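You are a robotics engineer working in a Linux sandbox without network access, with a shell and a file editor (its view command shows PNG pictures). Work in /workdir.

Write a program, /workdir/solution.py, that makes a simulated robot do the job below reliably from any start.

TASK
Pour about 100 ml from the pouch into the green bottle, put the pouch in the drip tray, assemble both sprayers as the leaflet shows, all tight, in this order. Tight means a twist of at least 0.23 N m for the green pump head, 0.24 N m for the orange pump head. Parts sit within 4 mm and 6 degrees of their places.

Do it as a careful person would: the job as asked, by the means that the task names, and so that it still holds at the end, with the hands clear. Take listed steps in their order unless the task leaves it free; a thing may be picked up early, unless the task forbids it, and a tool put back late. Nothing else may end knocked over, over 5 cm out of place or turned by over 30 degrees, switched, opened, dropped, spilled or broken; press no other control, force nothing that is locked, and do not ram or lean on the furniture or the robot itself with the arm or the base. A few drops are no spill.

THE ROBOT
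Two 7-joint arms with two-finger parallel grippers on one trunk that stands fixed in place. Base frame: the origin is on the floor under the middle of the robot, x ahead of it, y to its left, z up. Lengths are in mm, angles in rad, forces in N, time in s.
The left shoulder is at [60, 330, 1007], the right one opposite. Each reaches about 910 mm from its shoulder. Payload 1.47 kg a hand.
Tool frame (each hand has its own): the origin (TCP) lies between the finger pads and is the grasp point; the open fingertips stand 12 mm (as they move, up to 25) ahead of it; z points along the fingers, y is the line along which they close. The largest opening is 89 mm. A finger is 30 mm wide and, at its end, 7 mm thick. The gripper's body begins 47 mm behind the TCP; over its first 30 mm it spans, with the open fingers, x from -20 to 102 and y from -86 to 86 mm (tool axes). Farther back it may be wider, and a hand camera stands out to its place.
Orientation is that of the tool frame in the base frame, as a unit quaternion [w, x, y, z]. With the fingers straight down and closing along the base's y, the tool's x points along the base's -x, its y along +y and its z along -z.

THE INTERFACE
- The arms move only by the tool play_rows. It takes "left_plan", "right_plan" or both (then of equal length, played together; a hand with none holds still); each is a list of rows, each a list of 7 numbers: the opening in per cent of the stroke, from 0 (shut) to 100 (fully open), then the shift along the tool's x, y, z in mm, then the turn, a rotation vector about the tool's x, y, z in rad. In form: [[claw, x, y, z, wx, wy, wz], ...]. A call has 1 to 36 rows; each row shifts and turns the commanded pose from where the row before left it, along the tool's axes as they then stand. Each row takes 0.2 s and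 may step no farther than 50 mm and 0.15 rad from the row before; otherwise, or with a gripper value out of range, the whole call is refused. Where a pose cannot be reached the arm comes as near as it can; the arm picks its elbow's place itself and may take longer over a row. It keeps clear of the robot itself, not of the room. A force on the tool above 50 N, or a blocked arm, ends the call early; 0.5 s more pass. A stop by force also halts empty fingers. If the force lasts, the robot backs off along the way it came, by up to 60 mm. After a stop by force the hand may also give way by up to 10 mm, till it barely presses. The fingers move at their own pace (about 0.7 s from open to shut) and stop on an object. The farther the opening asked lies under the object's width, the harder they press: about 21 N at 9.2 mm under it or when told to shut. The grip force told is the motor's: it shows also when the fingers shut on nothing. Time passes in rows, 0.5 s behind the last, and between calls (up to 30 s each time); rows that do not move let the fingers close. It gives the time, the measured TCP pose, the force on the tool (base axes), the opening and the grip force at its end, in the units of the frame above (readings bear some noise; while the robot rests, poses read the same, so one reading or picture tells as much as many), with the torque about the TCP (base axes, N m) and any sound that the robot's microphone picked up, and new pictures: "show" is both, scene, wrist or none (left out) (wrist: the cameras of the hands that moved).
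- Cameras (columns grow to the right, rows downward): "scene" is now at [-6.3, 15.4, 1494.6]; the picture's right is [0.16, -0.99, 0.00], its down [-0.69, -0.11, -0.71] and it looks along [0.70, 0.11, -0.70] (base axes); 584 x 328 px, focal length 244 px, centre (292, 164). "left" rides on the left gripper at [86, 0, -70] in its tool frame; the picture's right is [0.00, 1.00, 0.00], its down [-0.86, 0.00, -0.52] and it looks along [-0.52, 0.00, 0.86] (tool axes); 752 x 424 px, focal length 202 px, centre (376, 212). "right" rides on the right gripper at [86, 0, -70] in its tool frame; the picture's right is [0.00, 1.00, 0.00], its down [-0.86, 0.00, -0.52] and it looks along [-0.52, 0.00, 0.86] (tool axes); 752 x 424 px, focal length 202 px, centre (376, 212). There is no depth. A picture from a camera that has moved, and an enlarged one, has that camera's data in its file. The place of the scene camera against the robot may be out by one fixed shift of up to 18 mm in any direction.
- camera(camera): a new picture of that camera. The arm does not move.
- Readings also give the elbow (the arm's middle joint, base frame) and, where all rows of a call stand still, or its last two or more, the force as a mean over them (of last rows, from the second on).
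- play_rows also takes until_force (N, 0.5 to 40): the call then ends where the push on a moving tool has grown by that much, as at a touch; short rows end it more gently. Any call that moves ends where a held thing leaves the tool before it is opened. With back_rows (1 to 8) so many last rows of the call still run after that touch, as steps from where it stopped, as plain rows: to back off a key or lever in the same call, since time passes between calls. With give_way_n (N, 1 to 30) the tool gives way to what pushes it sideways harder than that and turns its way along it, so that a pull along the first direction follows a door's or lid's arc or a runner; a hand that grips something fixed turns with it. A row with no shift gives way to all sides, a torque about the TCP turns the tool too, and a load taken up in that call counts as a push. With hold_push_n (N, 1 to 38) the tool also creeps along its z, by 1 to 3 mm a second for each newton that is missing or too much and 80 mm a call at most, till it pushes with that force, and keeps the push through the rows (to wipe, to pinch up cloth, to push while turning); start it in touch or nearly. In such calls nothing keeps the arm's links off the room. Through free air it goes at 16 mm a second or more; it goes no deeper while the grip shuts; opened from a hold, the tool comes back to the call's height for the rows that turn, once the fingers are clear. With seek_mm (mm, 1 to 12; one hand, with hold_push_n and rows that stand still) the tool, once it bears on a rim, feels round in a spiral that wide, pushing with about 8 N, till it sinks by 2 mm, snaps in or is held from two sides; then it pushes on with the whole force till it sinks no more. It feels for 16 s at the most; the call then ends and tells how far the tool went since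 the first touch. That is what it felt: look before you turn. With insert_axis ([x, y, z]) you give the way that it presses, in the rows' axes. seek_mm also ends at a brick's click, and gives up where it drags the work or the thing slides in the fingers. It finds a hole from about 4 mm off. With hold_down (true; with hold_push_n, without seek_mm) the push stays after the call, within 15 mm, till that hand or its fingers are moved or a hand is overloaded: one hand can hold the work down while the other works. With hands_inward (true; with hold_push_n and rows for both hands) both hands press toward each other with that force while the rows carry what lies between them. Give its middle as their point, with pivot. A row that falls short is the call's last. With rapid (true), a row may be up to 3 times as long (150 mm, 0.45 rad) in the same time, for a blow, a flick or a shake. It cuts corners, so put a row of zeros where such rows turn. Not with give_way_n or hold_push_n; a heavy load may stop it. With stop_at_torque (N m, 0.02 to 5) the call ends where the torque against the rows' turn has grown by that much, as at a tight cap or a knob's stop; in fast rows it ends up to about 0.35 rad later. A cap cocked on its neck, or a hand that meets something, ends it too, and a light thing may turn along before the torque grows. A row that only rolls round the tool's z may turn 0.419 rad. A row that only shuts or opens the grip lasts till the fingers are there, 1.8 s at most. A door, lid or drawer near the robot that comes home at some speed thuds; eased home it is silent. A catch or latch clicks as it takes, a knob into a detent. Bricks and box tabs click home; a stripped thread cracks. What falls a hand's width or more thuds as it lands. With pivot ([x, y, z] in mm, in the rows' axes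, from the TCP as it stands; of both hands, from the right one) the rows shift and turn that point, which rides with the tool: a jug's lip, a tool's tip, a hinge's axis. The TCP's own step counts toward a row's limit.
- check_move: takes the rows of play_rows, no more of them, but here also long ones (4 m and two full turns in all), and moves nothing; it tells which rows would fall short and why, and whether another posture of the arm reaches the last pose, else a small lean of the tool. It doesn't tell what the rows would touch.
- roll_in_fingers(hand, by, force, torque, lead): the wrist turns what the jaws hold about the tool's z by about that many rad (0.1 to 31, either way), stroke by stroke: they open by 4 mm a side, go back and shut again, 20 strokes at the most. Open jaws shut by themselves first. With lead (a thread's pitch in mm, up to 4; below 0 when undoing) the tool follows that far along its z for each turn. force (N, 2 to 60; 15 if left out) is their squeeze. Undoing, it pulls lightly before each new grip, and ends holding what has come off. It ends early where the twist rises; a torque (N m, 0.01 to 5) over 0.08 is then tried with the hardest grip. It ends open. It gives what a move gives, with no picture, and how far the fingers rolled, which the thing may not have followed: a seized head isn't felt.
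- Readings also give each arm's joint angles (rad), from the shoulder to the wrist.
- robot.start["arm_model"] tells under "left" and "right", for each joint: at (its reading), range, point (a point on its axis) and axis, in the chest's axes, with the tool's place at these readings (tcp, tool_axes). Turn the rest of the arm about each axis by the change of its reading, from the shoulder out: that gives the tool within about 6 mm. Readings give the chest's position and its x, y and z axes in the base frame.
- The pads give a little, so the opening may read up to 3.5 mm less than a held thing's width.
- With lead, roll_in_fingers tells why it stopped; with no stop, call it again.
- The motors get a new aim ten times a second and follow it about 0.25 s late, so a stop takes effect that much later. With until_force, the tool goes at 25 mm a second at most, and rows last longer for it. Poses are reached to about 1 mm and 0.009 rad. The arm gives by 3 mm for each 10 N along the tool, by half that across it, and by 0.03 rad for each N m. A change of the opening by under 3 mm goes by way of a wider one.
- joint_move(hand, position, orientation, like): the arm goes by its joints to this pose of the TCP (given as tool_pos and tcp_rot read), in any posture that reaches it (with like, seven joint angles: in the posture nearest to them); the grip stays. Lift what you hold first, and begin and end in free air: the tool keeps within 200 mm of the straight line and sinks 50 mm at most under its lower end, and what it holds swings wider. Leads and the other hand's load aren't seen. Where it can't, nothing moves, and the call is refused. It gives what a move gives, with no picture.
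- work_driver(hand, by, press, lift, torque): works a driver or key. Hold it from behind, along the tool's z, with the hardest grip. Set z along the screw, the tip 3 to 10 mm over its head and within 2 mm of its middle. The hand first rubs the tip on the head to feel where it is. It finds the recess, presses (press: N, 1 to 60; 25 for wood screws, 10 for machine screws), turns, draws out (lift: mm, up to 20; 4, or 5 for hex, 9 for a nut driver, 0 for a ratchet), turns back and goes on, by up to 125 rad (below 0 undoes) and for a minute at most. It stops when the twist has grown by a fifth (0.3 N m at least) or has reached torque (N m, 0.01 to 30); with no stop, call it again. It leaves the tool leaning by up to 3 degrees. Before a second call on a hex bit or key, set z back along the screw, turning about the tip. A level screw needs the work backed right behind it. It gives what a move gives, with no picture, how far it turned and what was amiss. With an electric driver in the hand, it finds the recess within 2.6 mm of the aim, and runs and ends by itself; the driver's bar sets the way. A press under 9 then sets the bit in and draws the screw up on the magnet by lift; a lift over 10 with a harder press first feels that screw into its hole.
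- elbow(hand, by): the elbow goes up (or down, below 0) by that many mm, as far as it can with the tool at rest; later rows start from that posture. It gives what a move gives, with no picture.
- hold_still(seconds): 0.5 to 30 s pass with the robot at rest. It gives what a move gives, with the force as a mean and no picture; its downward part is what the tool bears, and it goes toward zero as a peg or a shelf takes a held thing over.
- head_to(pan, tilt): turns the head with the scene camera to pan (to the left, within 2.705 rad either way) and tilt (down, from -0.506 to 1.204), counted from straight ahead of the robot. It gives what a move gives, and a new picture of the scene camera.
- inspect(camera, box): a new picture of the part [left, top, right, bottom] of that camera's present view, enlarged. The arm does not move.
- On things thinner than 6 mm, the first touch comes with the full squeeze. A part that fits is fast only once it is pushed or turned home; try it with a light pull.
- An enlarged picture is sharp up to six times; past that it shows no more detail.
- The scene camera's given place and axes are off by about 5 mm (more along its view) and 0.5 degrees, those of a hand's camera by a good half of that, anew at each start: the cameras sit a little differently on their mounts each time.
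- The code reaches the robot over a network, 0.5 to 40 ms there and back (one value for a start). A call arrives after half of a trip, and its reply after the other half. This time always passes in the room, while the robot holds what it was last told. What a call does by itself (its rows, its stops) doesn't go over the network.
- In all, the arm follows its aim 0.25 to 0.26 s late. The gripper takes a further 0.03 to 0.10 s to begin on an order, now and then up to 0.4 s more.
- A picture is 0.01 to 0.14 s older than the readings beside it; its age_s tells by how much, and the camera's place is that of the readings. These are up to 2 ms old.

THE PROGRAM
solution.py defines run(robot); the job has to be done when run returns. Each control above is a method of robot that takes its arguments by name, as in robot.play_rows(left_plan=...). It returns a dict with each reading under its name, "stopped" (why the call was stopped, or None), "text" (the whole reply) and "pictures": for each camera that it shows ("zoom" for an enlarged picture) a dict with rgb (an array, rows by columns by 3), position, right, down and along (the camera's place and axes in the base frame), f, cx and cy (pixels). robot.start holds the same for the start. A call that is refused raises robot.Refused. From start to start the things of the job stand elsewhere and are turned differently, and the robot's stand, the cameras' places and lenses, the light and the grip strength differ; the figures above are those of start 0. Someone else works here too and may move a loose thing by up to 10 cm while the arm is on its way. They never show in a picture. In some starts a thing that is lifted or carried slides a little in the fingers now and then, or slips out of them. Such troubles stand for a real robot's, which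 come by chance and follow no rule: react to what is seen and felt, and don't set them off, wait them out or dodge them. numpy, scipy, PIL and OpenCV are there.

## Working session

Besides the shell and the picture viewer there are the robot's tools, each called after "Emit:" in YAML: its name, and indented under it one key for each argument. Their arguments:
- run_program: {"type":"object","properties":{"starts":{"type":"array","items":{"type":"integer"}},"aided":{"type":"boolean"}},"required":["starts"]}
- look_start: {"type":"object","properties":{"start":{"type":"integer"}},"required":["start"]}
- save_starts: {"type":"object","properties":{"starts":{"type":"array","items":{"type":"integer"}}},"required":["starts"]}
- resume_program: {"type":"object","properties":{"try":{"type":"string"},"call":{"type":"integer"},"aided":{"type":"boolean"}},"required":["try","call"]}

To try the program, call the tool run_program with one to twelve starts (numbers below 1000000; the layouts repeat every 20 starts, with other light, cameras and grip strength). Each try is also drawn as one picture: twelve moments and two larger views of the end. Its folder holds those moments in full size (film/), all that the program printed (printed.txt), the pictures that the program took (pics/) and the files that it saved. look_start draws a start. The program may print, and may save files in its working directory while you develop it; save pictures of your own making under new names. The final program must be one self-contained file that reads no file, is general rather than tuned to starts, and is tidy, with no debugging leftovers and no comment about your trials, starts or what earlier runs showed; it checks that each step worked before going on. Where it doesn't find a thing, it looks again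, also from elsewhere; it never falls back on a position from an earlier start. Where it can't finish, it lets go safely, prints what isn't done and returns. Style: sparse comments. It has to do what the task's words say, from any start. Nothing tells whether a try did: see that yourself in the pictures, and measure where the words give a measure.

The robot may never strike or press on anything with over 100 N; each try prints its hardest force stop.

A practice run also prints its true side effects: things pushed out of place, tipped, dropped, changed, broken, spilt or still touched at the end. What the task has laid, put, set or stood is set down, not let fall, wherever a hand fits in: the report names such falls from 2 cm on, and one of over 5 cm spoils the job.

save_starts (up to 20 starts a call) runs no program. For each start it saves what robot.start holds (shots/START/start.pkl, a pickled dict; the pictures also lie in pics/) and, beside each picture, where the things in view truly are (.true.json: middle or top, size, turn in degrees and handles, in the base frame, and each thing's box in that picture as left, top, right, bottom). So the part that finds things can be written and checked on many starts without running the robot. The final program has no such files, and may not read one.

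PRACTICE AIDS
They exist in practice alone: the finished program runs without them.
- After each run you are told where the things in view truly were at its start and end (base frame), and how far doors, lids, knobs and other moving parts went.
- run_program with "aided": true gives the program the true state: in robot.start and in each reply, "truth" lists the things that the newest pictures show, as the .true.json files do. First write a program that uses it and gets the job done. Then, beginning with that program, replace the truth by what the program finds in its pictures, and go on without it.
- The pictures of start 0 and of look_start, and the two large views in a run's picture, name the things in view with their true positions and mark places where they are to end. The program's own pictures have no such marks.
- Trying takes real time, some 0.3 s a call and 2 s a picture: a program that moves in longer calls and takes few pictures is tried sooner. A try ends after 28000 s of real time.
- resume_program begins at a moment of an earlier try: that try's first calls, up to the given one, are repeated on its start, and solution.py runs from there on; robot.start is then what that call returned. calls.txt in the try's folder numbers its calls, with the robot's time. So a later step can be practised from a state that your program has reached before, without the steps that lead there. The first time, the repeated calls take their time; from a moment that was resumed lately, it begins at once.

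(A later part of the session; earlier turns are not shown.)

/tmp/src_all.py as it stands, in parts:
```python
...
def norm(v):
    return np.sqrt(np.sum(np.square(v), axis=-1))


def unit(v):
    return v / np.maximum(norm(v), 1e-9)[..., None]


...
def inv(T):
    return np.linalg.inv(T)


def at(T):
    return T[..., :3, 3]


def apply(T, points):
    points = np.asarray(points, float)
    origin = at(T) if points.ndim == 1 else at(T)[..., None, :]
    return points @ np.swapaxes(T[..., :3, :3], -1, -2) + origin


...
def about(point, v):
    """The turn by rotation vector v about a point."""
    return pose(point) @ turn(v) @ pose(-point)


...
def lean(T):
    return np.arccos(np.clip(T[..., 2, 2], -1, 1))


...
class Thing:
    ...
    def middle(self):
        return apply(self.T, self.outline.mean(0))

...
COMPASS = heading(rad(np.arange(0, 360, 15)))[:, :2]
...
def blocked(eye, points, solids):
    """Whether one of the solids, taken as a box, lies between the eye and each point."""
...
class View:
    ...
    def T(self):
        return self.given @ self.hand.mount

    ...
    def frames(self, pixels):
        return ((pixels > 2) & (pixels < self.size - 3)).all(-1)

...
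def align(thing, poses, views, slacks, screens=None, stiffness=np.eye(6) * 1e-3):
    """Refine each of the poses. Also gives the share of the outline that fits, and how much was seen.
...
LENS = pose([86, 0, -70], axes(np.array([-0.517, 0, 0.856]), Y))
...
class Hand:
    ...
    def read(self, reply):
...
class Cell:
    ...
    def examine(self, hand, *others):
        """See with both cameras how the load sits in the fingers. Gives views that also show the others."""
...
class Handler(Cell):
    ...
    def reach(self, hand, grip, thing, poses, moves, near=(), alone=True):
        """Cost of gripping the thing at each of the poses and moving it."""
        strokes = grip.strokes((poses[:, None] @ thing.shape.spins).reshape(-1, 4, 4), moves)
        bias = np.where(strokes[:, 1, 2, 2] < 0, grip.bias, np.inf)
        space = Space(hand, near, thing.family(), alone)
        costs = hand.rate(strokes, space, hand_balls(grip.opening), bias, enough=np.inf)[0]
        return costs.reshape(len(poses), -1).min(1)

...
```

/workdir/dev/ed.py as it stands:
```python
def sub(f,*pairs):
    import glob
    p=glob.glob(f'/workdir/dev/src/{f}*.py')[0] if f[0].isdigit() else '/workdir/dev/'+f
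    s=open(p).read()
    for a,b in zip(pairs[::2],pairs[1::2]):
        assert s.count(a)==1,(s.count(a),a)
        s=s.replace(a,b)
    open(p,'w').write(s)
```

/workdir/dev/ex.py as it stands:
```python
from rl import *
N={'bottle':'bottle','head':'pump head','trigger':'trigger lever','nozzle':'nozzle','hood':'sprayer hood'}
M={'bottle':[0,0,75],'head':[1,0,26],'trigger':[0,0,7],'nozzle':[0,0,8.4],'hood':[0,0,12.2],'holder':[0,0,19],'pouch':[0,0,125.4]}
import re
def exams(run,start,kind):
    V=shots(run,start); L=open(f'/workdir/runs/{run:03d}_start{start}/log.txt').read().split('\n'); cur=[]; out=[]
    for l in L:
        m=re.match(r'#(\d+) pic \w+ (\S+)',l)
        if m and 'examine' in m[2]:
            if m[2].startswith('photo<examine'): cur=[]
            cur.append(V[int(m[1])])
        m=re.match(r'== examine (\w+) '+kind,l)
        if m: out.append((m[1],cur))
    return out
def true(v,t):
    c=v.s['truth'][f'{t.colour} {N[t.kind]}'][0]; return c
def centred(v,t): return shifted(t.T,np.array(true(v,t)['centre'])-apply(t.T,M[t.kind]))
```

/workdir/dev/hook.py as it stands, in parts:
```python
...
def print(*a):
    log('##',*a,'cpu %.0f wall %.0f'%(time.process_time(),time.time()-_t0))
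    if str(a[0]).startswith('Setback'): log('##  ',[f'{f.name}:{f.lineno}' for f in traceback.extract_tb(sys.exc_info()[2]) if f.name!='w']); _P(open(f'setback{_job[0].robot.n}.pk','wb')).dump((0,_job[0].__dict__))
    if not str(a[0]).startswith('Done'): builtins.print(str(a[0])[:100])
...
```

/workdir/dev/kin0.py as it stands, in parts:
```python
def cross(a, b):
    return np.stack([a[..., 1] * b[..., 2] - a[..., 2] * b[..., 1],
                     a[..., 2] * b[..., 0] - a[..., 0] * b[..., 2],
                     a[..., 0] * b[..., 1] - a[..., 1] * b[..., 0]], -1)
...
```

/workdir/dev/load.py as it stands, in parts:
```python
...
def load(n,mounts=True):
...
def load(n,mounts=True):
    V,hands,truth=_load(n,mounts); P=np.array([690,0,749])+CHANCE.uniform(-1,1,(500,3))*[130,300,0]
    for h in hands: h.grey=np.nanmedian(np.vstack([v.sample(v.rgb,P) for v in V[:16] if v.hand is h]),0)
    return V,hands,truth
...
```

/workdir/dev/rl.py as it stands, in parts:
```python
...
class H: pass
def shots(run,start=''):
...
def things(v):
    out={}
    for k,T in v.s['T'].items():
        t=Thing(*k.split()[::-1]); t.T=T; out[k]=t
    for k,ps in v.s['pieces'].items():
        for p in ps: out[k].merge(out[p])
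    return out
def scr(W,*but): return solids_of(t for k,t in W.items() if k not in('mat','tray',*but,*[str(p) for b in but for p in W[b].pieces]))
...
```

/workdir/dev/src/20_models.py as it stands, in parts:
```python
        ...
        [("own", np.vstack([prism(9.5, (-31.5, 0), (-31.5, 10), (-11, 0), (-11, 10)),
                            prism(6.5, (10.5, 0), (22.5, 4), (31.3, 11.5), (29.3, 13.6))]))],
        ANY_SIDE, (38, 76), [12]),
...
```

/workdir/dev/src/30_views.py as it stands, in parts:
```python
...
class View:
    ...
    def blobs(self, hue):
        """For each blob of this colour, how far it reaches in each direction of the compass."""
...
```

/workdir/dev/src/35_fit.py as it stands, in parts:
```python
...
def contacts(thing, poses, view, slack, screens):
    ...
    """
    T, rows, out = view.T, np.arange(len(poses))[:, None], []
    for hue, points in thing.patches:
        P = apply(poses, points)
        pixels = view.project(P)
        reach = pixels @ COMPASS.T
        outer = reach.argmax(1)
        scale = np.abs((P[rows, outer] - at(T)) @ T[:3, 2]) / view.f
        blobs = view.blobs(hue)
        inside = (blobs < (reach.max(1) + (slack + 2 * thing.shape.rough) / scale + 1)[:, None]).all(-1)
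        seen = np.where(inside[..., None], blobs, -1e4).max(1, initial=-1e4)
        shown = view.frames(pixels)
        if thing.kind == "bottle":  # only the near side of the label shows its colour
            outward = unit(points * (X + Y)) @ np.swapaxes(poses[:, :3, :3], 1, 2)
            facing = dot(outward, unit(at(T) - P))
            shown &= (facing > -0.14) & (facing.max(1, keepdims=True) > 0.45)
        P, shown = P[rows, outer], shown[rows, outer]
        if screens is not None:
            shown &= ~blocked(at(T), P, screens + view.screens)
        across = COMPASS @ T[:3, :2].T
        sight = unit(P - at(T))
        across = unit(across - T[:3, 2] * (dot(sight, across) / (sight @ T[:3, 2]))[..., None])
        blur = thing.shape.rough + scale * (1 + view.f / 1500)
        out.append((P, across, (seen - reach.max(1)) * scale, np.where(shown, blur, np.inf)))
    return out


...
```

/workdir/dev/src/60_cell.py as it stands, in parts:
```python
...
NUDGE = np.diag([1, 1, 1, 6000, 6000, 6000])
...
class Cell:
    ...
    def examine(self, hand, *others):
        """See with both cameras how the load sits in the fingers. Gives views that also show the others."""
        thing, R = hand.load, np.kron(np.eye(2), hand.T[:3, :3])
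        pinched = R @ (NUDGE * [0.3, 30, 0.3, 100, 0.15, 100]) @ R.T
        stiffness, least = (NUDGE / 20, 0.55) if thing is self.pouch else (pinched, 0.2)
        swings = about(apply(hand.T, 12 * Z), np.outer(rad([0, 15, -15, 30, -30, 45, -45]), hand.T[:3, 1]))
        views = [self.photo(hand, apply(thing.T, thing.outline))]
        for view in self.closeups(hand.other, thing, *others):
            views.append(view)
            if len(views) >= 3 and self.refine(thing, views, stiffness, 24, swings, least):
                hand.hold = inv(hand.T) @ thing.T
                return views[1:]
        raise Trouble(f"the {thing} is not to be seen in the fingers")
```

```bash
cd /workdir/dev; grep -n "def blocked" -A22 src/10_geom.py; grep -n "def hand_solids" -A22 src/40_kin.py; grep -n "def tip" -A4 src/*.py; sed -n 1,70p src/30_views.py
```

```text
36:def hand_solids(width):
37-    t, y = tip(width), width / 2
38-    ky, kz = knuckle(width)
39-    return [block([-15, y, t - 52], [15, y + 15, t]), block([-15, -y, t - 52], [15, -y - 15, t]),
40-            block([-9, -ky - 7, kz - 25], [9, ky + 7, kz + 14]),
41-            block([-22, -51, -80], [22, 51, -47]), block([-37, -51, -175], [37, 51, -80]),
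42-            block([72, -14, -99], [107, 14, -65]), rod([85, 0, -88], [30, 0, -128], 9),
43-            block([-57, -16, -123], [0, 16, -87]), rod([0, 0, -175], [0, 0, -315], 48)]
44-
45-
46-def spin(a, b, angle):
47-    c, s = np.cos(angle)[..., None], np.sin(angle)[..., None]
48-    return c * a + s * b, c * b - s * a
49-
50-
51-def swing(a, b, axis):
52-    return np.arctan2(dot(np.cross(a, b), axis), dot(a, b))
53-
54-
55-class Linkage:
56-    """Kinematics of one arm. Every method takes batches."""
57-
58-    def __init__(self, model, chest):
src/40_kin.py:12:def tip(width):
src/40_kin.py-13-    """How far the fingertips stand ahead of the TCP at this opening."""
src/40_kin.py-14-    return np.sqrt(55.0 ** 2 - (width / 2 - 9) ** 2) - 30
src/40_kin.py-15-
src/40_kin.py-16-
--
src/80_job.py:24:def tipping(bottle, way, degrees):
src/80_job.py-25-    """Poses of the pouch as it tips toward a bearing, till its lip is just over the bottle's mouth."""
src/80_job.py-26-    tilt = rad(np.array(degrees, float))
src/80_job.py-27-    above = np.maximum(10 + 24 / np.tan(np.clip(tilt, 0.25, 1.57)), 230 * np.cos(tilt) - 82)
src/80_job.py-28-    before = 38 * np.cos(np.minimum(1.3 * tilt, 1.57)) ** 2
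--
src/80_job.py:88:        def tip_to(*degrees):
src/80_job.py-89-            hand.go(*tipping(bottle.T, way, degrees) @ inv(hand.hold))
src/80_job.py-90-
src/80_job.py-91-        levels, losses = [self.level(hand.other, bottle)] * 3, []
src/80_job.py-92-        try:


# ---------------------------------------------------------------- pictures

COMPASS = heading(rad(np.arange(0, 360, 15)))[:, :2]
HUES = {  # from log red/green, log green/blue and log brightness, all against the mat
    "green": lambda a, b, light: (a < -0.3) & (b > 0.13),
    "orange": lambda a, b, light: (a + 0.3 * b > 0.66) & (b > 0.35) | (a > 0.36) & (b > 0.12) & (a > b + 0.08),
    "blue": lambda a, b, light: (a < -0.1) & (b < -0.05),
    "purple": lambda a, b, light: b - 0.15 * np.abs(a) < -0.15,
    "white": lambda a, b, light: (np.abs(a - 0.06) < 0.09) & (np.abs(b - 0.05) < 0.1) & (light > 0.3),
    "wood": lambda a, b, light: (a > 0.12) & (b > 0.2),
}


def blocked(eye, points, solids):
    """Whether one of the solids, taken as a box, lies between the eye and each point."""
    if not solids:
        return np.zeros(np.broadcast_shapes(eye.shape, points.shape)[:-1], bool)
    into = inv(np.array([solid.T for solid in solids]))
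    half = np.array([solid.half + solid.radius * (X + Y) for solid in solids])
    a, b = (np.tensordot(p, into[:, :3, :3], (-1, -1)) + at(into) for p in (eye, points))
    step = 1 / (b - a + 1e-9)
    first, last = (-a * step - half * np.abs(step)).max(-1), (-a * step + half * np.abs(step)).min(-1)
    return (np.maximum(first, 0) < np.minimum(last, 1)).any(-1)


class View:
    """A picture from a hand's camera, with the solids that may hide things in it."""

    def __init__(self, picture, hand, screens):
        self.rgb = np.ascontiguousarray(picture["rgb"], np.uint8)
        self.given = pose(picture["position"], axes(np.array(picture["along"]), np.array(picture["right"])))
        self.f, self.centre = picture["f"], np.array([picture["cx"], picture["cy"]]) - 0.5
        self.size = np.array(self.rgb.shape[1::-1])
        self.hand, self.screens = hand, screens
        self.found = {}

    @property
    def T(self):
        return self.given @ self.hand.mount

    def project(self, points):
        T = self.T
        d = (points - at(T)) @ T[:3, :3]
        return self.centre + self.f * d[..., :2] / np.maximum(d[..., 2:], 1)

    def rays(self, pixels):
        d = (pixels - self.centre) / self.f
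        return unit(np.concatenate([d, np.ones_like(d[..., :1])], -1)) @ self.T[:3, :3].T

    def frames(self, pixels):
        return ((pixels > 2) & (pixels < self.size - 3)).all(-1)

    def sample(self, image, points):
        """Values of an image like this one at points in space, nan where it doesn't show them."""
        pixels = self.project(points)
        u, v = np.moveaxis(np.clip(pixels.round(), 0, self.size - 1).astype(int), -1, 0)
        values = image[v, u].astype(float)
        values[~self.frames(pixels)] = np.nan
        return values

    def mask(self, hue):
        smooth = cv2.GaussianBlur(self.rgb.astype(np.float32), (0, 0), 0.9)
        r, g, b = cv2.split(np.log((smooth + 4) / (self.hand.grey + 4).astype(np.float32)))
        return HUES[hue](r - g, g - b, g).astype(np.uint8)

    def blobs(self, hue):
        """For each blob of this colour, how far it reaches in each direction of the compass."""
        if hue not in self.found:
```

```bash
cd /workdir/dev; sed -n 70,82p src/30_views.py; cp -r src /tmp/src_050; cat > t_ex.py <<'E'
from ex import *
import itertools
def cases(runs):
    for run in runs:
      for d in sorted(glob.glob(f'/workdir/runs/{run:03d}_start*')):
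        s=int(d.split('start')[1])
        V=shots(run,s); L=open(d+'/log.txt').read().split('\n'); cur=[]
        for l in L:
            if 'FAILED' in l: break
            m=re.match(r'#(\d+) pic \w+ (\S+)',l)
            if m and 'examine' in m[2]:
                if m[2].startswith('photo<examine'): cur=[]
                cur.append(V[int(m[1])])
            m=re.match(r'== examine (\w+ \w+|pouch) err',l)
            if m: yield (run,s),m[1],cur
if __name__=='__main__':
    C=list(cases(map(int,sys.argv[1:])))
    for _,n,vs in C:
        for v in vs:
            for h,_ in things(v)[n].patches: v.blobs(h)
            v.rgb=None
    pickle.dump(C,open('/tmp/ex.pk','wb')); print(len(C))
E
python3 t_ex.py 47 50; cat > t_ex2.py <<'E'
from ex import *
C=pickle.load(open('/tmp/ex.pk','rb'))
class FC(Cell):
    def __init__(s): pass
    def photo(s,*a): return s.vs[0]
    def closeups(s,*a): yield from s.vs[1:]
R={}
for id,n,vs in C:
    W=things(vs[0]); t=W[n]; c=FC(); c.vs=vs; c.things=list(W.values()); c.mat,c.tray,c.pouch=W['mat'],W['tray'],W['pouch']
    h=H(); h.T=vs[0].given@inv(LENS); h.load=t; h.other=None; h.width={'bottle':34,'pouch':40}.get(t.kind,18); T0=t.T
    tr=vs[-1].s['truth']['pouch' if t.kind=='pouch' else f'{t.colour} {N[t.kind]}'][0]
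    try: c.examine(h)
    except Trouble: print('unseen',id,n); continue
    f=lambda T:np.r_[(apply(T,M[t.kind])-tr['centre'])@T0[:3,:3],np.degrees(lean(T))-tr.get('tilt',0)]
    R.setdefault(t.kind,[]).append(np.r_[f(T0),f(t.T)])
    if np.abs(f(t.T)).max()>(2.5 if t.kind!='pouch' else 5): print(id,n,f(T0),f(t.T))
for k,a in R.items():
    a=np.array(a); print(k,len(a),'prior',np.median(a[:,:4],0),np.median(np.abs(a[:,:4]),0)*1.48,'fit',np.median(a[:,4:],0),np.median(np.abs(a[:,4:]),0)*1.48)
E
python3 t_ex2.py
```

```text
        if hue not in self.found:
            contours = cv2.findContours(self.mask(hue), cv2.RETR_LIST, cv2.CHAIN_APPROX_SIMPLE)[0]
            self.found[hue] = np.reshape([(c[:, 0] @ COMPASS.T).max(0) + 1 for c in contours
                                          if cv2.contourArea(c, True) < -8], (-1, len(COMPASS)))
        return self.found[hue]


def mismatch(a, b, pixels):
    """By how many pixels the rays through matched points of two views miss each other."""
    u, v, base = a.rays(pixels[:, :2]), b.rays(pixels[:, 2:]), at(b.T) - at(a.T)
    return np.cross(u, v) @ base / np.hypot(norm(np.cross(base, v)) / a.f, norm(np.cross(base, u)) / b.f)


97
(47, 16) pouch [-3.5  -0.47  0.39 -0.96] [-6.67  0.54 -0.51  4.87]
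(47, 3) pouch [-0.68  0.46  0.84  0.14] [ 4.3   3.4  -0.88  7.41]
(50, 0) green nozzle [ 0.49 -0.32  0.18  2.49] [ 0.61 -0.26  0.37  2.58]
(50, 10) orange trigger [-2.26  0.13 -0.47  1.16] [-11.37   0.08  13.88 -26.7 ]
(50, 14) orange trigger [-0.87  0.43 -0.35 -0.75] [-3.65  0.48  0.1   0.26]
(50, 14) orange trigger [-1.13  0.15 -0.17 -0.66] [-2.74  0.2   0.43  0.31]
(50, 3) orange trigger [-0.84 -0.55 -0.51  0.16] [-4.63 -0.42 -0.51  0.68]
(50, 3) orange trigger [-4.8  -0.02 -0.57  0.87] [-3.21 -0.    0.57  0.75]
(50, 3) orange nozzle [-1.09  0.53 -1.81  6.08] [-0.83  0.45 -0.04  6.08]
(50, 6) green bottle [ 1.06  0.42 -0.61 -2.72] [-0.72  0.51 -0.71 -2.53]
pouch 27 prior [ 0.54  0.06  0.74 -0.94] [2.38 0.69 1.16 1.47] fit [0.61 0.06 0.81 0.01] [1.3  0.8  1.33 0.8 ]
bottle 26 prior [-0.33 -0.09 -0.19 -0.07] [0.59 0.65 0.76 0.46] fit [-0.39 -0.06 -0.31  0.11] [0.65 0.62 0.78 0.69]
head 12 prior [0.26 0.   0.   0.  ] [0.39 0.35 0.79 0.87] fit [ 0.12  0.11 -0.35  0.8 ] [0.94 0.28 1.25 1.72]
trigger 13 prior [-0.84  0.13 -0.47 -0.66] [1.29 0.51 0.85 1.11] fit [-2.19  0.08  0.43  0.52] [3.24 0.38 0.75 1.1 ]
nozzle 9 prior [-0.05 -0.1  -0.45  0.02] [0.52 0.42 0.85 1.29] fit [-0.42 -0.03  0.22 -0.02] [1.16 0.5  0.39 1.01]
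hood 10 prior [ 0.25  0.1  -0.51  0.14] [0.82 0.33 0.84 0.68] fit [-0.09  0.12  0.2   0.96] [0.8  0.31 0.53 1.55]
```

```bash
cd /workdir/dev; python3 - <<'E'
from ed import sub
sub('35','''        blobs = view.blobs(hue)
        inside = (blobs < (reach.max(1) + (slack + 2 * thing.shape.rough) / scale + 1)[:, None]).all(-1)
        seen = np.where(inside[..., None], blobs, -1e4).max(1, initial=-1e4)
        shown = view.frames(pixels)
''','''        shown = view.frames(pixels)
''','''        if screens is not None:
            shown &= ~blocked(at(T), P, screens + view.screens)
        across = COMPASS @ T[:3, :2].T
        sight = unit(P - at(T))
''','''        sight, margin = unit(P - at(T)), slack + 2 * thing.shape.rough
        if screens is not None:
            mirrored_in_pad = blocked(at(T), P + 5 * sight, view.screens)
            shown &= ~blocked(at(T), P, screens) & ~mirrored_in_pad
            margin = margin + 6 * mirrored_in_pad
        blobs = view.blobs(hue)
        inside = (blobs < (reach.max(1) + margin / scale + 1)[:, None]).all(-1)
        seen = np.where(inside[..., None], blobs, -1e4).max(1, initial=-1e4)
        across = COMPASS @ T[:3, :2].T
''')
sub('20','(31.3, 11.5), (29.3, 13.6)','(30.6, 11.3), (28.8, 13.4)')
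sub('60','''        thing, R = hand.load, np.kron(np.eye(2), hand.T[:3, :3])
        pinched = R @ (NUDGE * [0.3, 30, 0.3, 100, 0.15, 100]) @ R.T
        stiffness, least = (NUDGE / 20, 0.55) if thing is self.pouch else (pinched, 0.2)
        swings = about(apply(hand.T, 12 * Z), np.outer(''','''        thing, pinch, R = hand.load, apply(hand.T, 15 * Z), np.kron(np.eye(2), hand.T[:3, :3])
        R[3:, :3] = np.cross(pinch - thing.middle(), R[:3, :3].T).T
        pinched = R @ (NUDGE * [1, 30, 1, 100, 0.5, 100]) @ R.T
        stiffness, least = (NUDGE / 20, 0.55) if thing is self.pouch else (pinched, 0.2)
        swings = about(pinch, np.outer(''')
E
python3 t_ex2.py; for k in "2, 30, 2, 100, 2" "1, 30, 1, 100, 3"; do sed -i "s/NUDGE \* \[[^]]*, 100\])/NUDGE * [$k, 100])/" src/60_cell.py; echo $k; python3 t_ex2.py | grep -v pouch; done
```

```text
(47, 16) pouch [-3.5  -0.47  0.39 -0.96] [-6.67  0.54 -0.51  4.87]
(47, 3) pouch [-0.68  0.46  0.84  0.14] [ 4.3   3.4  -0.88  7.41]
(47, 3) pouch [ 3.96  3.03 -0.69 -7.06] [  5.3    2.38 -11.25  -5.72]
(50, 0) green trigger [ 0.03  0.48 -1.47 -3.17] [-0.29  0.55  0.01 -2.57]
(50, 0) green nozzle [ 0.49 -0.32  0.18  2.49] [ 0.62 -0.25  0.36  2.56]
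(50, 3) orange trigger [-0.84 -0.55 -0.51  0.16] [-2.96 -0.28 -0.25  0.08]
(50, 3) orange trigger [-4.8  -0.02 -0.57  0.87] [-3.18  0.15  0.38  0.26]
(50, 3) orange nozzle [-1.09  0.53 -1.81  6.08] [-0.98  0.5  -0.31  6.08]
(50, 8) green trigger [ 1.49 -0.44  1.19 -0.29] [-0.25 -0.32  2.58 -1.02]
pouch 27 prior [ 0.54  0.06  0.74 -0.94] [2.38 0.69 1.16 1.47] fit [0.61 0.14 0.86 0.01] [1.3  0.88 1.34 0.8 ]
bottle 26 prior [-0.33 -0.09 -0.19 -0.07] [0.59 0.65 0.76 0.46] fit [-0.44 -0.05 -0.32 -0.08] [0.68 0.56 0.76 0.6 ]
head 12 prior [0.26 0.   0.   0.  ] [0.39 0.35 0.79 0.87] fit [ 0.09  0.11 -0.26  0.12] [0.75 0.28 0.86 1.26]
trigger 13 prior [-0.84  0.13 -0.47 -0.66] [1.29 0.51 0.85 1.11] fit [-1.54  0.15 -0.14 -0.09] [2.27 0.42 0.56 0.52]
nozzle 9 prior [-0.05 -0.1  -0.45  0.02] [0.52 0.42 0.85 1.29] fit [-0.46 -0.04  0.24  0.  ] [1.09 0.52 0.46 1.16]
hood 10 prior [ 0.25  0.1  -0.51  0.14] [0.82 0.33 0.84 0.68] fit [-0.08  0.13  0.17  0.75] [0.76 0.32 0.56 1.49]
2, 30, 2, 100, 2
(50, 0) green trigger [ 0.03  0.48 -1.47 -3.17] [-0.13  0.53 -0.14 -3.11]
(50, 0) green nozzle [ 0.49 -0.32  0.18  2.49] [ 0.6  -0.25  0.34  2.5 ]
(50, 3) orange trigger [-4.8  -0.02 -0.57  0.87] [-3.58  0.16  0.3   0.51]
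(50, 3) orange nozzle [-1.09  0.53 -1.81  6.08] [-1.09  0.53 -0.54  6.08]
(50, 8) green trigger [ 1.49 -0.44  1.19 -0.29] [ 0.2  -0.32  2.52 -0.67]
bottle 26 prior [-0.33 -0.09 -0.19 -0.07] [0.59 0.65 0.76 0.46] fit [-0.34 -0.05 -0.32 -0.11] [0.58 0.54 0.72 0.46]
head 12 prior [0.26 0.   0.   0.  ] [0.39 0.35 0.79 0.87] fit [ 0.18  0.1  -0.06  0.1 ] [0.89 0.26 0.72 0.58]
trigger 13 prior [-0.84  0.13 -0.47 -0.66] [1.29 0.51 0.85 1.11] fit [-1.41  0.16 -0.16 -0.42] [2.08 0.38 0.6  0.76]
nozzle 9 prior [-0.05 -0.1  -0.45  0.02] [0.52 0.42 0.85 1.29] fit [-0.48 -0.04  0.27  0.05] [1.03 0.52 0.51 1.24]
hood 10 prior [ 0.25  0.1  -0.51  0.14] [0.82 0.33 0.84 0.68] fit [-0.01  0.13  0.14  0.27] [0.72 0.33 0.56 1.04]
1, 30, 1, 100, 3
(50, 0) green trigger [ 0.03  0.48 -1.47 -3.17] [-0.12  0.54  0.01 -3.02]
(50, 3) orange trigger [-0.84 -0.55 -0.51  0.16] [-2.99 -0.28 -0.26  0.14]
(50, 3) orange trigger [-4.8  -0.02 -0.57  0.87] [-3.25  0.15  0.44  0.64]
(50, 3) orange nozzle [-1.09  0.53 -1.81  6.08] [-0.97  0.51 -0.31  6.08]
(50, 8) green trigger [ 1.49 -0.44  1.19 -0.29] [-0.44 -0.3   2.75 -0.5 ]
bottle 26 prior [-0.33 -0.09 -0.19 -0.07] [0.59 0.65 0.76 0.46] fit [-0.41 -0.05 -0.35 -0.09] [0.65 0.56 0.77 0.41]
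head 12 prior [0.26 0.   0.   0.  ] [0.39 0.35 0.79 0.87] fit [ 0.16  0.1  -0.22  0.04] [0.93 0.27 0.79 0.58]
trigger 13 prior [-0.84  0.13 -0.47 -0.66] [1.29 0.51 0.85 1.11] fit [-1.45  0.15 -0.11 -0.44] [2.15 0.41 0.65 0.76]
nozzle 9 prior [-0.05 -0.1  -0.45  0.02] [0.52 0.42 0.85 1.29] fit [-0.46 -0.04  0.25  0.01] [1.09 0.52 0.46 1.26]
hood 10 prior [ 0.25  0.1  -0.51  0.14] [0.82 0.33 0.84 0.68] fit [-0.1   0.13  0.22  0.23] [0.74 0.33 0.52 0.95]
```

```bash
cd /workdir/dev; sed -i "s/NUDGE \* \[[^]]*, 100\])/NUDGE * [1.5, 30, 1.5, 100, 1.5, 100])/" src/60_cell.py; cat > _t.py <<'E'
from ex import *
C=pickle.load(open('/tmp/ex.pk','rb'))
for kind in ('trigger','nozzle'):
  for id,n,vs in C:
    if kind not in n: continue
    W=things(vs[0]); t=W[n]; T=centred(vs[-1],t); R=np.kron(np.eye(2),T[:3,:3]); S=R@np.diag([.05,1e3,1e3,1e8,1e8,1e8])@R.T
    o=[]
    for v in vs[:4]:
        P,q=align(t,T[None],[v],np.geomspace(8,3,6),scr(W,n),S); o.append('%5.1f(%.2f,%2.0f)'%((at(P[0])-at(T))@T[:3,0],q[0],np.degrees(np.arcsin(unit(at(v.T)-at(T))[2]))))
    print(id,n,'prior %5.1f'%((at(t.T)-at(T))@T[:3,0]),*o,at(vs[1].hand.mount))
E
python3 _t.py
```

```text
(50, 0) green trigger prior   0.0   0.0(0.00,52)  -1.8(0.42,65)  -0.8(0.37,40) [ 2.   -0.81  3.61]
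(50, 1) green trigger prior  -0.6   0.0(0.00,51)  -0.7(0.48,39)   0.5(0.61,78) [-0.99  3.1   3.73]
(50, 10) orange trigger prior  -2.3  -0.0(0.00,52)  -3.8(0.05,38)  -4.5(0.75,79) [-0.3   1.72  1.69]
(50, 11) green trigger prior  -0.4  -0.7(0.33,50)  -3.2(0.26,67)  -3.1(0.60,33) [-3.28 -1.61  0.89]
(50, 14) orange trigger prior  -0.9  -1.1(0.01,50)  -1.9(0.58,38)  -4.3(0.40,79) [-0.3  -2.96 -4.43]
(50, 14) orange trigger prior  -1.1  -0.0(0.00,50)  -1.4(0.63,38)  -4.6(0.26,79) [-0.3  -2.96 -4.43]
(50, 16) green trigger prior  -0.7   0.0(0.00,49)  -1.2(0.58,39)  -1.4(0.65,79) [1.32 0.27 0.81]
(50, 17) green trigger prior  -1.8  -3.0(0.41,52)   0.7(0.66,79)  -0.9(0.69,27) [ 1.08  2.56 -5.09]
(50, 3) orange trigger prior  -0.8  -0.0(0.00,51)  -2.9(0.05,41)  -3.5(0.61,66)  -3.2(0.59,66) [-0.94  3.04 -2.8 ]
(50, 3) orange trigger prior  -4.8  -0.0(0.00,52)  -4.8(0.60,67)  -2.6(0.47,41) [-0.94  3.04 -2.8 ]
(50, 6) green trigger prior  -1.1   0.0(0.00,50)   8.3(0.70,79)  -2.5(0.45,41) [-1.8   2.01 -1.58]
(50, 8) green trigger prior   1.5   3.9(0.62,50)  -0.3(0.35,61)  -2.2(0.59,24) [ 1.46 -1.8  -1.7 ]
(50, 9) orange trigger prior  -0.2  -2.0(0.47,51)  -1.6(0.64,68)  -1.6(0.64,13) [ 2.81 -2.15  0.69]
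(50, 0) green nozzle prior   0.5   0.9(0.42,-18)  -0.0(0.62,19)   0.2(0.56,54) [-1.64 -2.05  6.12]
(50, 1) green nozzle prior   0.4   0.2(0.45, 0)  -0.5(0.66,38)  -1.0(0.54, 9) [-0.99  3.1   3.73]
(50, 11) green nozzle prior   0.4   0.2(0.40,-34)  -0.3(0.48,69)  -0.2(0.45,35) [1.82 2.52 2.18]
(50, 16) green nozzle prior   0.0  -1.8(0.62,-39)  -0.0(0.77,80)  -0.0(0.78,80) [1.32 0.27 0.81]
(50, 17) green nozzle prior  -0.6  -0.4(0.51, 2)  -0.4(0.59,24)  -0.4(0.61,81) [ 1.08  2.56 -5.09]
(50, 3) orange nozzle prior  -1.1  -0.4(0.40, 1)  -1.0(0.61,32)  -0.6(0.45,30) [-1.01 -1.26  3.05]
(50, 6) green nozzle prior  -0.0   0.6(0.64, 1)   0.2(0.63,10)   1.0(0.67,68) [-1.8   2.01 -1.58]
(50, 8) green nozzle prior  -0.1  -1.6(0.61,-41)  -2.5(0.72,59)  -1.2(0.63, 9) [ 1.46 -1.8  -1.7 ]
(50, 9) orange nozzle prior  -0.4  -0.7(0.50,-41)  -0.3(0.50,58)  -1.0(0.50,19) [ 2.81 -2.15  0.69]
```

```bash
cd /workdir; python3 - <<'E'
import re,sys,glob,numpy as np
for kind in ('trigger','nozzle'):
 for f in sorted(glob.glob(f'/workdir/runs/050_*/log.txt')):
    o=[]
    for l in open(f):
        if l.startswith('## STEP'): k=l.split()[4]
        m=re.match(r'#(\d+) t=\d+ (\S+) ~\S+ [LR] \[(.*?)\] F\[(.*?)\]',l)
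        if not m or m[1]=='1' or k!=kind: continue
        p=np.array(m[3].split(),float)
        if m[2].startswith('settle<insert'): S=p
        elif m[2].startswith('feel<insert'): o.append('%.1f:%.0f'%(p[2]-900,np.linalg.norm(p-S)))
        elif m[2].startswith('press_home') and 'snap' in l[60:]: o.append('*%.1f F%s'%(p[2]-900,m[4].split()[2]))
    print(kind,f.split('/')[3][9:],*o[:17])
E
```

```text
trigger 0 43.8:23 *43.8 F3.7
trigger 1 42.1:15 41.7:16 44.2:25
trigger 10
trigger 11 42.9:4 40.6:6 45.1:15 44.2:13 42.2:7 42.4:8 43.7:15 40.5:8 40.8:8 44.3:16 44.8:17 45.6:19 46.2:27
trigger 14 40.7:6 39.1:6 42.2:14 42.2:7 39.8:7 39.0:7 40.8:7 38.1:8 37.7:7 40.7:7 43.0:16 42.9:10 43.0:15 40.4:8 38.3:8 37.9:8 43.6:8
trigger 15
trigger 16 42.7:7 39.6:7 44.9:25
trigger 17 43.6:16 42.8:9 45.4:26
trigger 3 40.5:8 38.7:8 40.8:9 41.3:9 38.4:9 38.9:10 40.9:10 36.4:10 37.9:10 40.6:11 42.0:10 42.4:10 41.3:10 40.1:10 38.4:11 37.0:9 43.7:14
trigger 6 43.0:14 41.7:6 45.0:16 45.0:15 42.2:6 43.4:15 43.7:14 41.5:7 41.1:6 43.6:14 45.8:25
trigger 8 42.1:19 36.4:9 43.5:27
trigger 9 41.9:9 39.4:8 43.8:18 42.7:12 39.9:9 40.8:11 43.2:19 38.6:12 40.4:13 42.3:14 45.1:22 *46.0 F2.5
nozzle 0 36.3:8 *36.5 F3.0
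nozzle 1 36.1:7 36.3:7 35.6:6 33.4:6 36.7:10 *36.4 F-0.1
nozzle 10 36.0:11 *35.8 F5.0
nozzle 11 35.0:8 *35.4 F0.8
nozzle 14 33.6:10 *34.4 F5.1
nozzle 15
nozzle 16 33.2:7 31.7:8 36.5:10 *36.7 F4.2
nozzle 17 36.0:8 35.8:8 34.8:6 37.6:6 35.4:8 *35.8 F5.1
nozzle 3 36.2:7 35.6:9 *36.5 F2.4
nozzle 6 35.9:7 35.8:8 35.0:7 36.4:8 *36.9 F-0.1
nozzle 8 34.6:9 32.5:10
nozzle 9 35.0:10 *35.0 F1.5
```

```bash
cd /workdir; grep -E "^#(62[7-9]|63[0-6]|690) " runs/050_start9/log.txt | cut -c1-260; echo; grep -B9 "holder is not where" runs/050_start1/log.txt | grep -v " pic \|photo<" | cut -c1-150; grep "holder" runs/050_start1/log.txt | grep -v "^#[0-9]" | head -20 | cut -c1-150;  echo; grep "holder" runs/050_start16/log.txt | grep -v "^#[0-9]" | head -16 | cut -c1-150; echo;  grep "nozzle" runs/050_start17/log.txt | grep -v "^#[0-9]" | head -30 | cut -c1-150
```

```text
#627 t=992 jaws<seize<hold_on ~2.3 R [536.7 -23.3 881.8] F[-0.05 -0.14 0.17] Tz0.0 w31.9 
#628 t=997 jump<sweep<travel ~8.9 R [515.6 57.3 1044.1] F[0.9 0.4 -0.1] Tz-0.01 w31.9 
#629 t=999 jump<sweep<travel ~3.4 R [607.9 56.7 987.0] F[0.1 -0.9 0.0] Tz0.04 w31.9 
#630 t=999 settle<clasp<seize ~1.3 R [607.8 56.6 986.7] F[-0.18 -0.19 0.35] Tz0.0 w31.9 
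#631 t=1002 feel<clasp<seize ~4.8 R [596.4 83.4 951.8] F[0.7 -0.2 -0.4] Tz0.01 w31.9 
#632 t=1003 jaws<clasp<seize ~2.7 R [596.5 83.4 951.9] F[0.35 -0.02 0.15] Tz0.01 w15.9 
#633 t=1004 settle<insert<snap_on ~3.0 L [561.3 163.9 941.8] F[-0.8 -0.8 -0.5] Tz0.02 w19.1 
#634 t=1005 settle<insert<snap_on ~2.3 L [560.0 164.1 941.8] F[0.5 0.0 -0.1] Tz0.01 w19.1 
#635 t=1006 settle<insert<snap_on ~2.1 L [560.1 164.0 941.9] F[-0.1 0.2 0.0] Tz-0.04 w19.1 
#636 t=1007 feel<insert<snap_on ~6.9 L [564.0 156.3 941.9] F[-0.2 -0.1 1.8] Tz-0.01 w19.1 stopped in row 6 (left hand): the force on the tool changed by as much as was asked; the commanded pose now lies on the row's line, as far along as the tool got
#690 t=1064 withdraw<snap_on<attempt ~2.2 R [613.6 48.2 984.6] F[0.0 -0.3 0.9] Tz0.01 w32.0 

#134 t=214 jump<sweep<travel ~6.3 L [426.0 -103.2 920.8] F[0.0 0.6 -0.9] Tz0.0 w88.7 
#137 t=219 jump<sweep<sweep ~3.3 L [421.7 66.2 814.5] F[-0.1 0.0 0.4] Tz0.02 w88.7 
#138 t=222 jump<sweep<sweep ~3.7 L [546.9 196.8 868.8] F[-0.7 -1.0 -0.5] Tz0.02 w88.7 
   rec holder [588. -39. 749.] lean 0 q 0.02 lead 0.02
## Setback: the holder is not where it was. cpu 25 wall 355
## STEP 2 site_holder at call 1
   rec holder [653.  31. 749.] lean 0 q 0.83 lead 0.36
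== survey holder err [ 0.1  0.1 -0.  -0.4  0. ] tilt 0 age 0
   rec holder [653.  31. 749.] lean 0 q 0.81 lead 0.36
== study holder err [ 0.3  0.1 -0.  -0.4  0. ] tilt 0 age 0
   fit holder 1 q 0.78 moved [-0.1 -0.8 -0.4] [-0.2  0.   0.1]
   fit holder 4 q 0.76 moved [-0.  -0.3 -0. ] [-0. -0.  0.]
== confirm holder err [ 0.3 -0.2 -0.  -0.4  0. ] tilt 0 age 0
!! moved bottle holder by [-19. -57.   0.] tilt 0>0 yaw -105.0
   rec holder [588. -39. 749.] lean 0 q 0.02 lead 0.02
## Setback: the holder is not where it was. cpu 25 wall 355
##   ['attempt:2113', 'site_holder:1892', 'study:1304']
   rec holder [589. -77. 749.] lean 0 q 0.83 lead 0.37
== survey holder err [ 0.9 -0.6 -0.   0.   0. ] tilt 0 age 0
   rec holder [589. -77. 749.] lean 0 q 0.79 lead 0.32
== study holder err [ 0.7 -0.6 -0.  -0.   0. ] tilt 0 age 0
   fit holder 1 q 0.81 moved [ 0.1 -0.1 -0.2] [-0.2  0.   0.1]
   fit holder 4 q 0.8 moved [ 0.  -0.1 -0. ] [-0.  0.  0.]
== confirm holder err [ 0.7 -0.7 -0.   0.   0. ] tilt 0 age 0
   rec holder [605. -37. 749.] lean 0 q 0.85 lead 0.39

## STEP 2 site_holder at call 1
   rec holder [690.  31. 749.] lean 0 q 0.82 lead 0.35
== survey holder err [-0.3  0.7  0.   0.1  0. ] tilt 0 age 0
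   rec holder [689.  30. 749.] lean 0 q 0.75 lead 0.29
== study holder err [-0.8  0.4  0.   0.   0. ] tilt 0 age 0
   fit holder 1 q 0.8 moved [-0.4 -0.5  0.5] [-0.3  0.   0.1]
   fit holder 4 q 0.73 moved [-0.2 -0.3  0. ] [-0. -0. -0.]
== confirm holder err [-0.9  0.1  0.   0.   0. ] tilt 0 age 0
!! moved bottle holder by [87. 19.  0.] tilt 0>0 yaw -105.0
   rec holder [607. -42. 749.] lean 0 q 0.25 lead 0.10
   rec holder [607. -42. 749.] lean 0 q 0.19 lead 0.07
   rec holder [641. -28. 749.] lean 0 q 0.34 lead 0.19
   rec holder [650. -24. 749.] lean 0 q 0.34 lead 0.26
== study holder err [-43.7  -1.4   0.   33.6   0. ] tilt 0 age 0
## Setback: the holder does not stand where it should. cpu 26 wall 395
##   ['attempt:2113', 'site_holder:1894']

   rec green nozzle [497. -37. 749.] lean 90 q 0.74 lead 0.02
   rec orange nozzle [ 917. -198.  763.] lean 74 q 0.34 lead 0.11
   rec orange nozzle [ 542. -377.  749.] lean 0 q 0.85 lead 0.05
== survey green nozzle err [-0.8 -0.2 -0.1  0.  -4. ] tilt 94 age 0
== survey orange nozzle err [-0.4 -0.1  0.4  0.   0. ] tilt 0 age 0
   rec green nozzle [489. -34. 740.] lean 0 q 0.76 lead 0.02
   rec orange nozzle [ 542. -377.  749.] lean 0 q 0.82 lead 0.00
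   rec orange nozzle [ 902. -194.  757.] lean 180 q 0.32 lead 0.00
   rec orange nozzle [936.  10. 768.] lean 45 q 0.31 lead 0.04
== survey green nozzle err [ -0.6  -0.2  -0.6   0.  -94. ] tilt 94 age 0
== survey orange nozzle err [-0.3 -0.1  0.4  0.   0. ] tilt 0 age 0
## STEP 10 snap_on nozzle green at call 573
   rec green nozzle [484. -31. 749.] lean 90 q 0.57 lead 0.03
   rec green nozzle [484. -31. 749.] lean 90 q 0.58 lead 0.03
   rec green nozzle [484. -31. 749.] lean 90 q 0.60 lead 0.03
   rec green nozzle [484. -31. 749.] lean 90 q 0.60 lead 0.03
== study green nozzle err [ 1.4 -0.6 -0.1  0.  -4. ] tilt 94 age 0
   fit green nozzle 1 q 0.53 moved [ 0.  -0.1 -0.2] [0. 0. 0.]
   fit green nozzle 7 q 0.63 moved [ 0.  -0.1 -0.1] [0.1 0.1 0. ]
== confirm green nozzle err [ 1.5 -0.7 -0.2  0.  -3.9] tilt 94 age 0
   rec green nozzle [ 569. -145.  757.] lean 93 q 0.75 lead 0.13
== study green nozzle err [-0.1  0.3 -1.2  0.  -0.5] tilt 94 age 0
   fit green nozzle 1 q 0.78 moved [-0.4  0.1  0.2] [0. 0. 0.]
   fit green nozzle 4 q 0.84 moved [-0.2  0.   0.2] [0.  0.1 0.1]
== confirm green nozzle err [-0.3  0.3 -1.   0.  -0.5] tilt 94 age 0
!! moved green nozzle by [ 3. 10.  0.] tilt 94>94 yaw -103.0
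   rec green nozzle [558. 241. 758.] lean 90 q -0.03 lead -0.03
## Setback: the green nozzle is not where it was. cpu 72 wall 1901
   rec green nozzle [597. 281. 758.] lean 90 q 0.81 lead 0.01
   rec orange nozzle [ 542. -377.  749.] lean 0 q 0.87 lead 0.10
```

```bash
cd /workdir; for s in 1 16; do grep -B9 -A2 "moved bottle holder" runs/050_start$s/log.txt | head -12 | cut -c1-110; echo; done; grep -B7 -A16 "moved green nozzle by \[ 3. 10" runs/050_start17/log.txt | grep -v " pic " | cut -c1-110; for s in 0 1 3 6 8 9 11 14 15 16 17; do grep -B1 -E "^!! moved" runs/050_start$s/log.txt | python3 -c "
import sys,re,numpy as np
p=''
for l in sys.stdin:
    m=re.search(r'moved (.*) by \[(.*?)\]',l)
    if m:
        if np.linalg.norm(np.array(m[2].split(),float))>25 and 'swivel' not in p: print($s,p[:50].strip(),l.strip()[:70])
    elif l[0]=='#': p=l
"; done
```

```text
#124 t=193 jump<sweep<travel ~2.3 R [575.7 -125.2 830.3] F[0.4 0.1 -4.0] Tz-0.01 w17.8 
#125 t=193 settle<set_down<bring ~1.2 R [575.8 -125.5 829.8] F[0.0 -0.12 -4.01] Tz0.01 w17.8 
#126 t=198 feel<set_down<bring ~8.1 R [576.3 -125.2 787.9] F[0.2 -0.4 -4.0] Tz0.0 w17.8 stopped in row 20 (rig
#127 t=199 jaws<withdraw<let_go ~1.7 R [576.5 -125.1 788.2] F[0.26 -0.05 -0.6] Tz0.01 w39.6 
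#128 t=200 withdraw<let_go<set_down ~1.5 R [576.1 -125.0 837.1] F[-0.9 0.1 -0.2] Tz0.01 w39.6 
#129 t=202 jump<sweep<travel ~2.7 R [611.7 -263.6 970.4] F[0.3 0.8 0.1] Tz0.03 w39.6 
#130 t=205 jump<sweep<travel ~2.7 R [434.3 -534.2 1159.3] F[-0.4 -0.5 -0.8] Tz0.02 w39.6 
#131 t=208 jump<sweep<travel ~3.6 L [566.2 123.4 857.2] F[0.0 -0.2 -0.1] Tz0.02 w88.7 
#132 t=209 photo<closeups<study ~1.9 L [566.5 123.6 857.7] F[-0.07 -0.17 0.03] Tz0.0 w88.7 R [434.3 -534.2 115
!! moved bottle holder by [-19. -57.   0.] tilt 0>0 yaw -105.0
#133 pic left photo<closeups<study ~1.2
#134 t=214 jump<sweep<travel ~6.3 L [426.0 -103.2 920.8] F[0.0 0.6 -0.9] Tz0.0 w88.7 

#127 t=191 jump<sweep<travel ~1.7 L [632.4 67.5 830.5] F[0.9 2.1 -4.1] Tz0.02 w18.0 
#128 t=192 settle<set_down<bring ~1.3 L [631.7 66.0 830.8] F[0.03 0.06 -4.32] Tz0.02 w18.0 
#129 t=196 feel<set_down<bring ~8.0 L [632.7 66.2 789.1] F[-0.6 0.7 -3.4] Tz-0.03 w18.0 stopped in row 19 (lef
#130 t=197 jaws<withdraw<let_go ~1.6 L [632.7 65.2 789.5] F[0.09 0.14 -0.96] Tz0.01 w39.6 
#131 t=199 withdraw<let_go<set_down ~1.7 L [631.8 65.8 838.7] F[-0.4 0.3 -0.1] Tz-0.03 w39.6 
#132 t=200 jump<sweep<travel ~2.2 L [496.6 9.9 900.3] F[0.5 -0.1 0.5] Tz0.0 w39.6 
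#133 t=201 photo<closeups<study ~1.1 L [496.6 10.1 900.4] F[-0.04 -0.02 0.04] Tz0.03 w39.6 R [433.7 -534.6 115
#134 pic left photo<closeups<study ~1.2
#135 t=205 jump<sweep<travel ~5.6 L [566.1 103.1 858.1] F[-0.1 -0.3 -0.3] Tz0.02 w39.6 
!! moved bottle holder by [87. 19.  0.] tilt 0>0 yaw -105.0
#136 t=206 photo<closeups<study ~1.3 L [566.0 103.1 857.9] F[0.09 -0.05 0.26] Tz-0.02 w39.6 R [433.7 -534.5 11
#137 pic left photo<closeups<study ~1.2

#658 t=1024 jump<sweep<sweep ~2.9 R [567.1 107.7 926.9] F[0.0 -0.3 0.3] Tz0.03 w17.4 
#659 t=1026 jump<sweep<travel ~3.9 R [546.4 228.2 819.6] F[0.0 0.0 0.3] Tz0.04 w17.4 
#660 t=1028 settle<set_down<take ~2.6 R [545.0 229.7 819.5] F[0.07 0.31 0.0] Tz0.0 w17.4 
#661 t=1028 settle<set_down<take ~1.4 R [545.3 229.5 819.7] F[0.6 -0.7 0.5] Tz0.0 w17.4 
#662 t=1033 feel<set_down<take ~8.3 R [546.3 230.1 777.8] F[0.4 -0.5 0.3] Tz0.04 w17.4 stopped in row 20 (righ
#663 t=1034 jaws<withdraw<let_go ~2.8 R [546.4 230.3 779.1] F[0.73 -0.08 2.03] Tz-0.01 w33.5 
#664 t=1035 withdraw<let_go<set_down ~3.6 R [530.5 214.5 815.9] F[0.2 -0.2 0.4] Tz0.0 w33.5 
!! moved green nozzle by [ 3. 10.  0.] tilt 94>94 yaw -103.0
#665 t=1036 jump<sweep<travel ~2.4 R [616.2 -18.9 1021.0] F[-0.9 0.3 0.3] Tz0.03 w33.5 
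#666 t=1039 jump<sweep<travel ~3.1 R [434.8 -533.7 1159.0] F[0.1 0.7 0.2] Tz0.01 w33.5 
#667 t=1042 jump<sweep<travel ~3.5 L [483.7 137.3 873.5] F[1.1 0.3 0.0] Tz0.03 w34.9 
#668 t=1043 photo<closeups<study ~1.0 L [483.8 137.5 873.8] F[0.09 -0.31 -0.01] Tz0.01 w34.9 R [434.7 -533.9 1
#670 t=1047 jump<sweep<travel ~3.5 L [464.2 311.4 1025.2] F[-0.4 1.1 -0.3] Tz-0.02 w34.9 
#671 t=1050 jump<sweep<travel ~3.3 L [599.6 448.7 843.0] F[-0.6 0.5 0.7] Tz-0.01 w34.9 
#672 t=1051 photo<closeups<study ~1.0 L [599.5 448.5 842.9] F[0.27 -0.27 0.09] Tz0.02 w34.9 R [434.9 -533.8 11
#674 t=1053 jump<sweep<travel ~1.9 L [448.6 478.4 935.6] F[0.3 -0.4 0.5] Tz-0.01 w34.9 
#675 t=1054 jump<sweep<travel ~1.8 L [408.3 410.2 737.0] F[-0.7 -0.3 0.8] Tz0.02 w34.9 
#676 t=1056 photo<closeups<study ~1.5 L [408.2 410.4 736.6] F[0.22 0.16 0.11] Tz0.0 w34.9 R [435.1 -533.5 1158
   rec green nozzle [558. 241. 758.] lean 90 q -0.03 lead -0.03
## Setback: the green nozzle is not where it was. cpu 72 wall 1901
##   ['attempt:2113', 'snap_on:2074', 'take:1677', 'study:1304']
1 #132 t=209 photo<closeups<study ~1.9 L [566.5 123. !! moved bottle holder by [-19. -57.   0.] tilt 0>0 yaw -105.0
9 #350 t=559 photo<confirm<seize ~1.9 L [688.9 -20.4 !! moved orange pump head by [  5. -50.   0.] tilt 0>0 yaw 115.0
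11 #723 t=1067 jump<sweep<travel ~4.5 L [689.6 420.4 !! moved green sprayer hood by [72. -8.  0.] tilt 0>0 yaw 3.0
16 #135 t=205 jump<sweep<travel ~5.6 L [566.1 103.1 8 !! moved bottle holder by [87. 19.  0.] tilt 0>0 yaw -105.0
```

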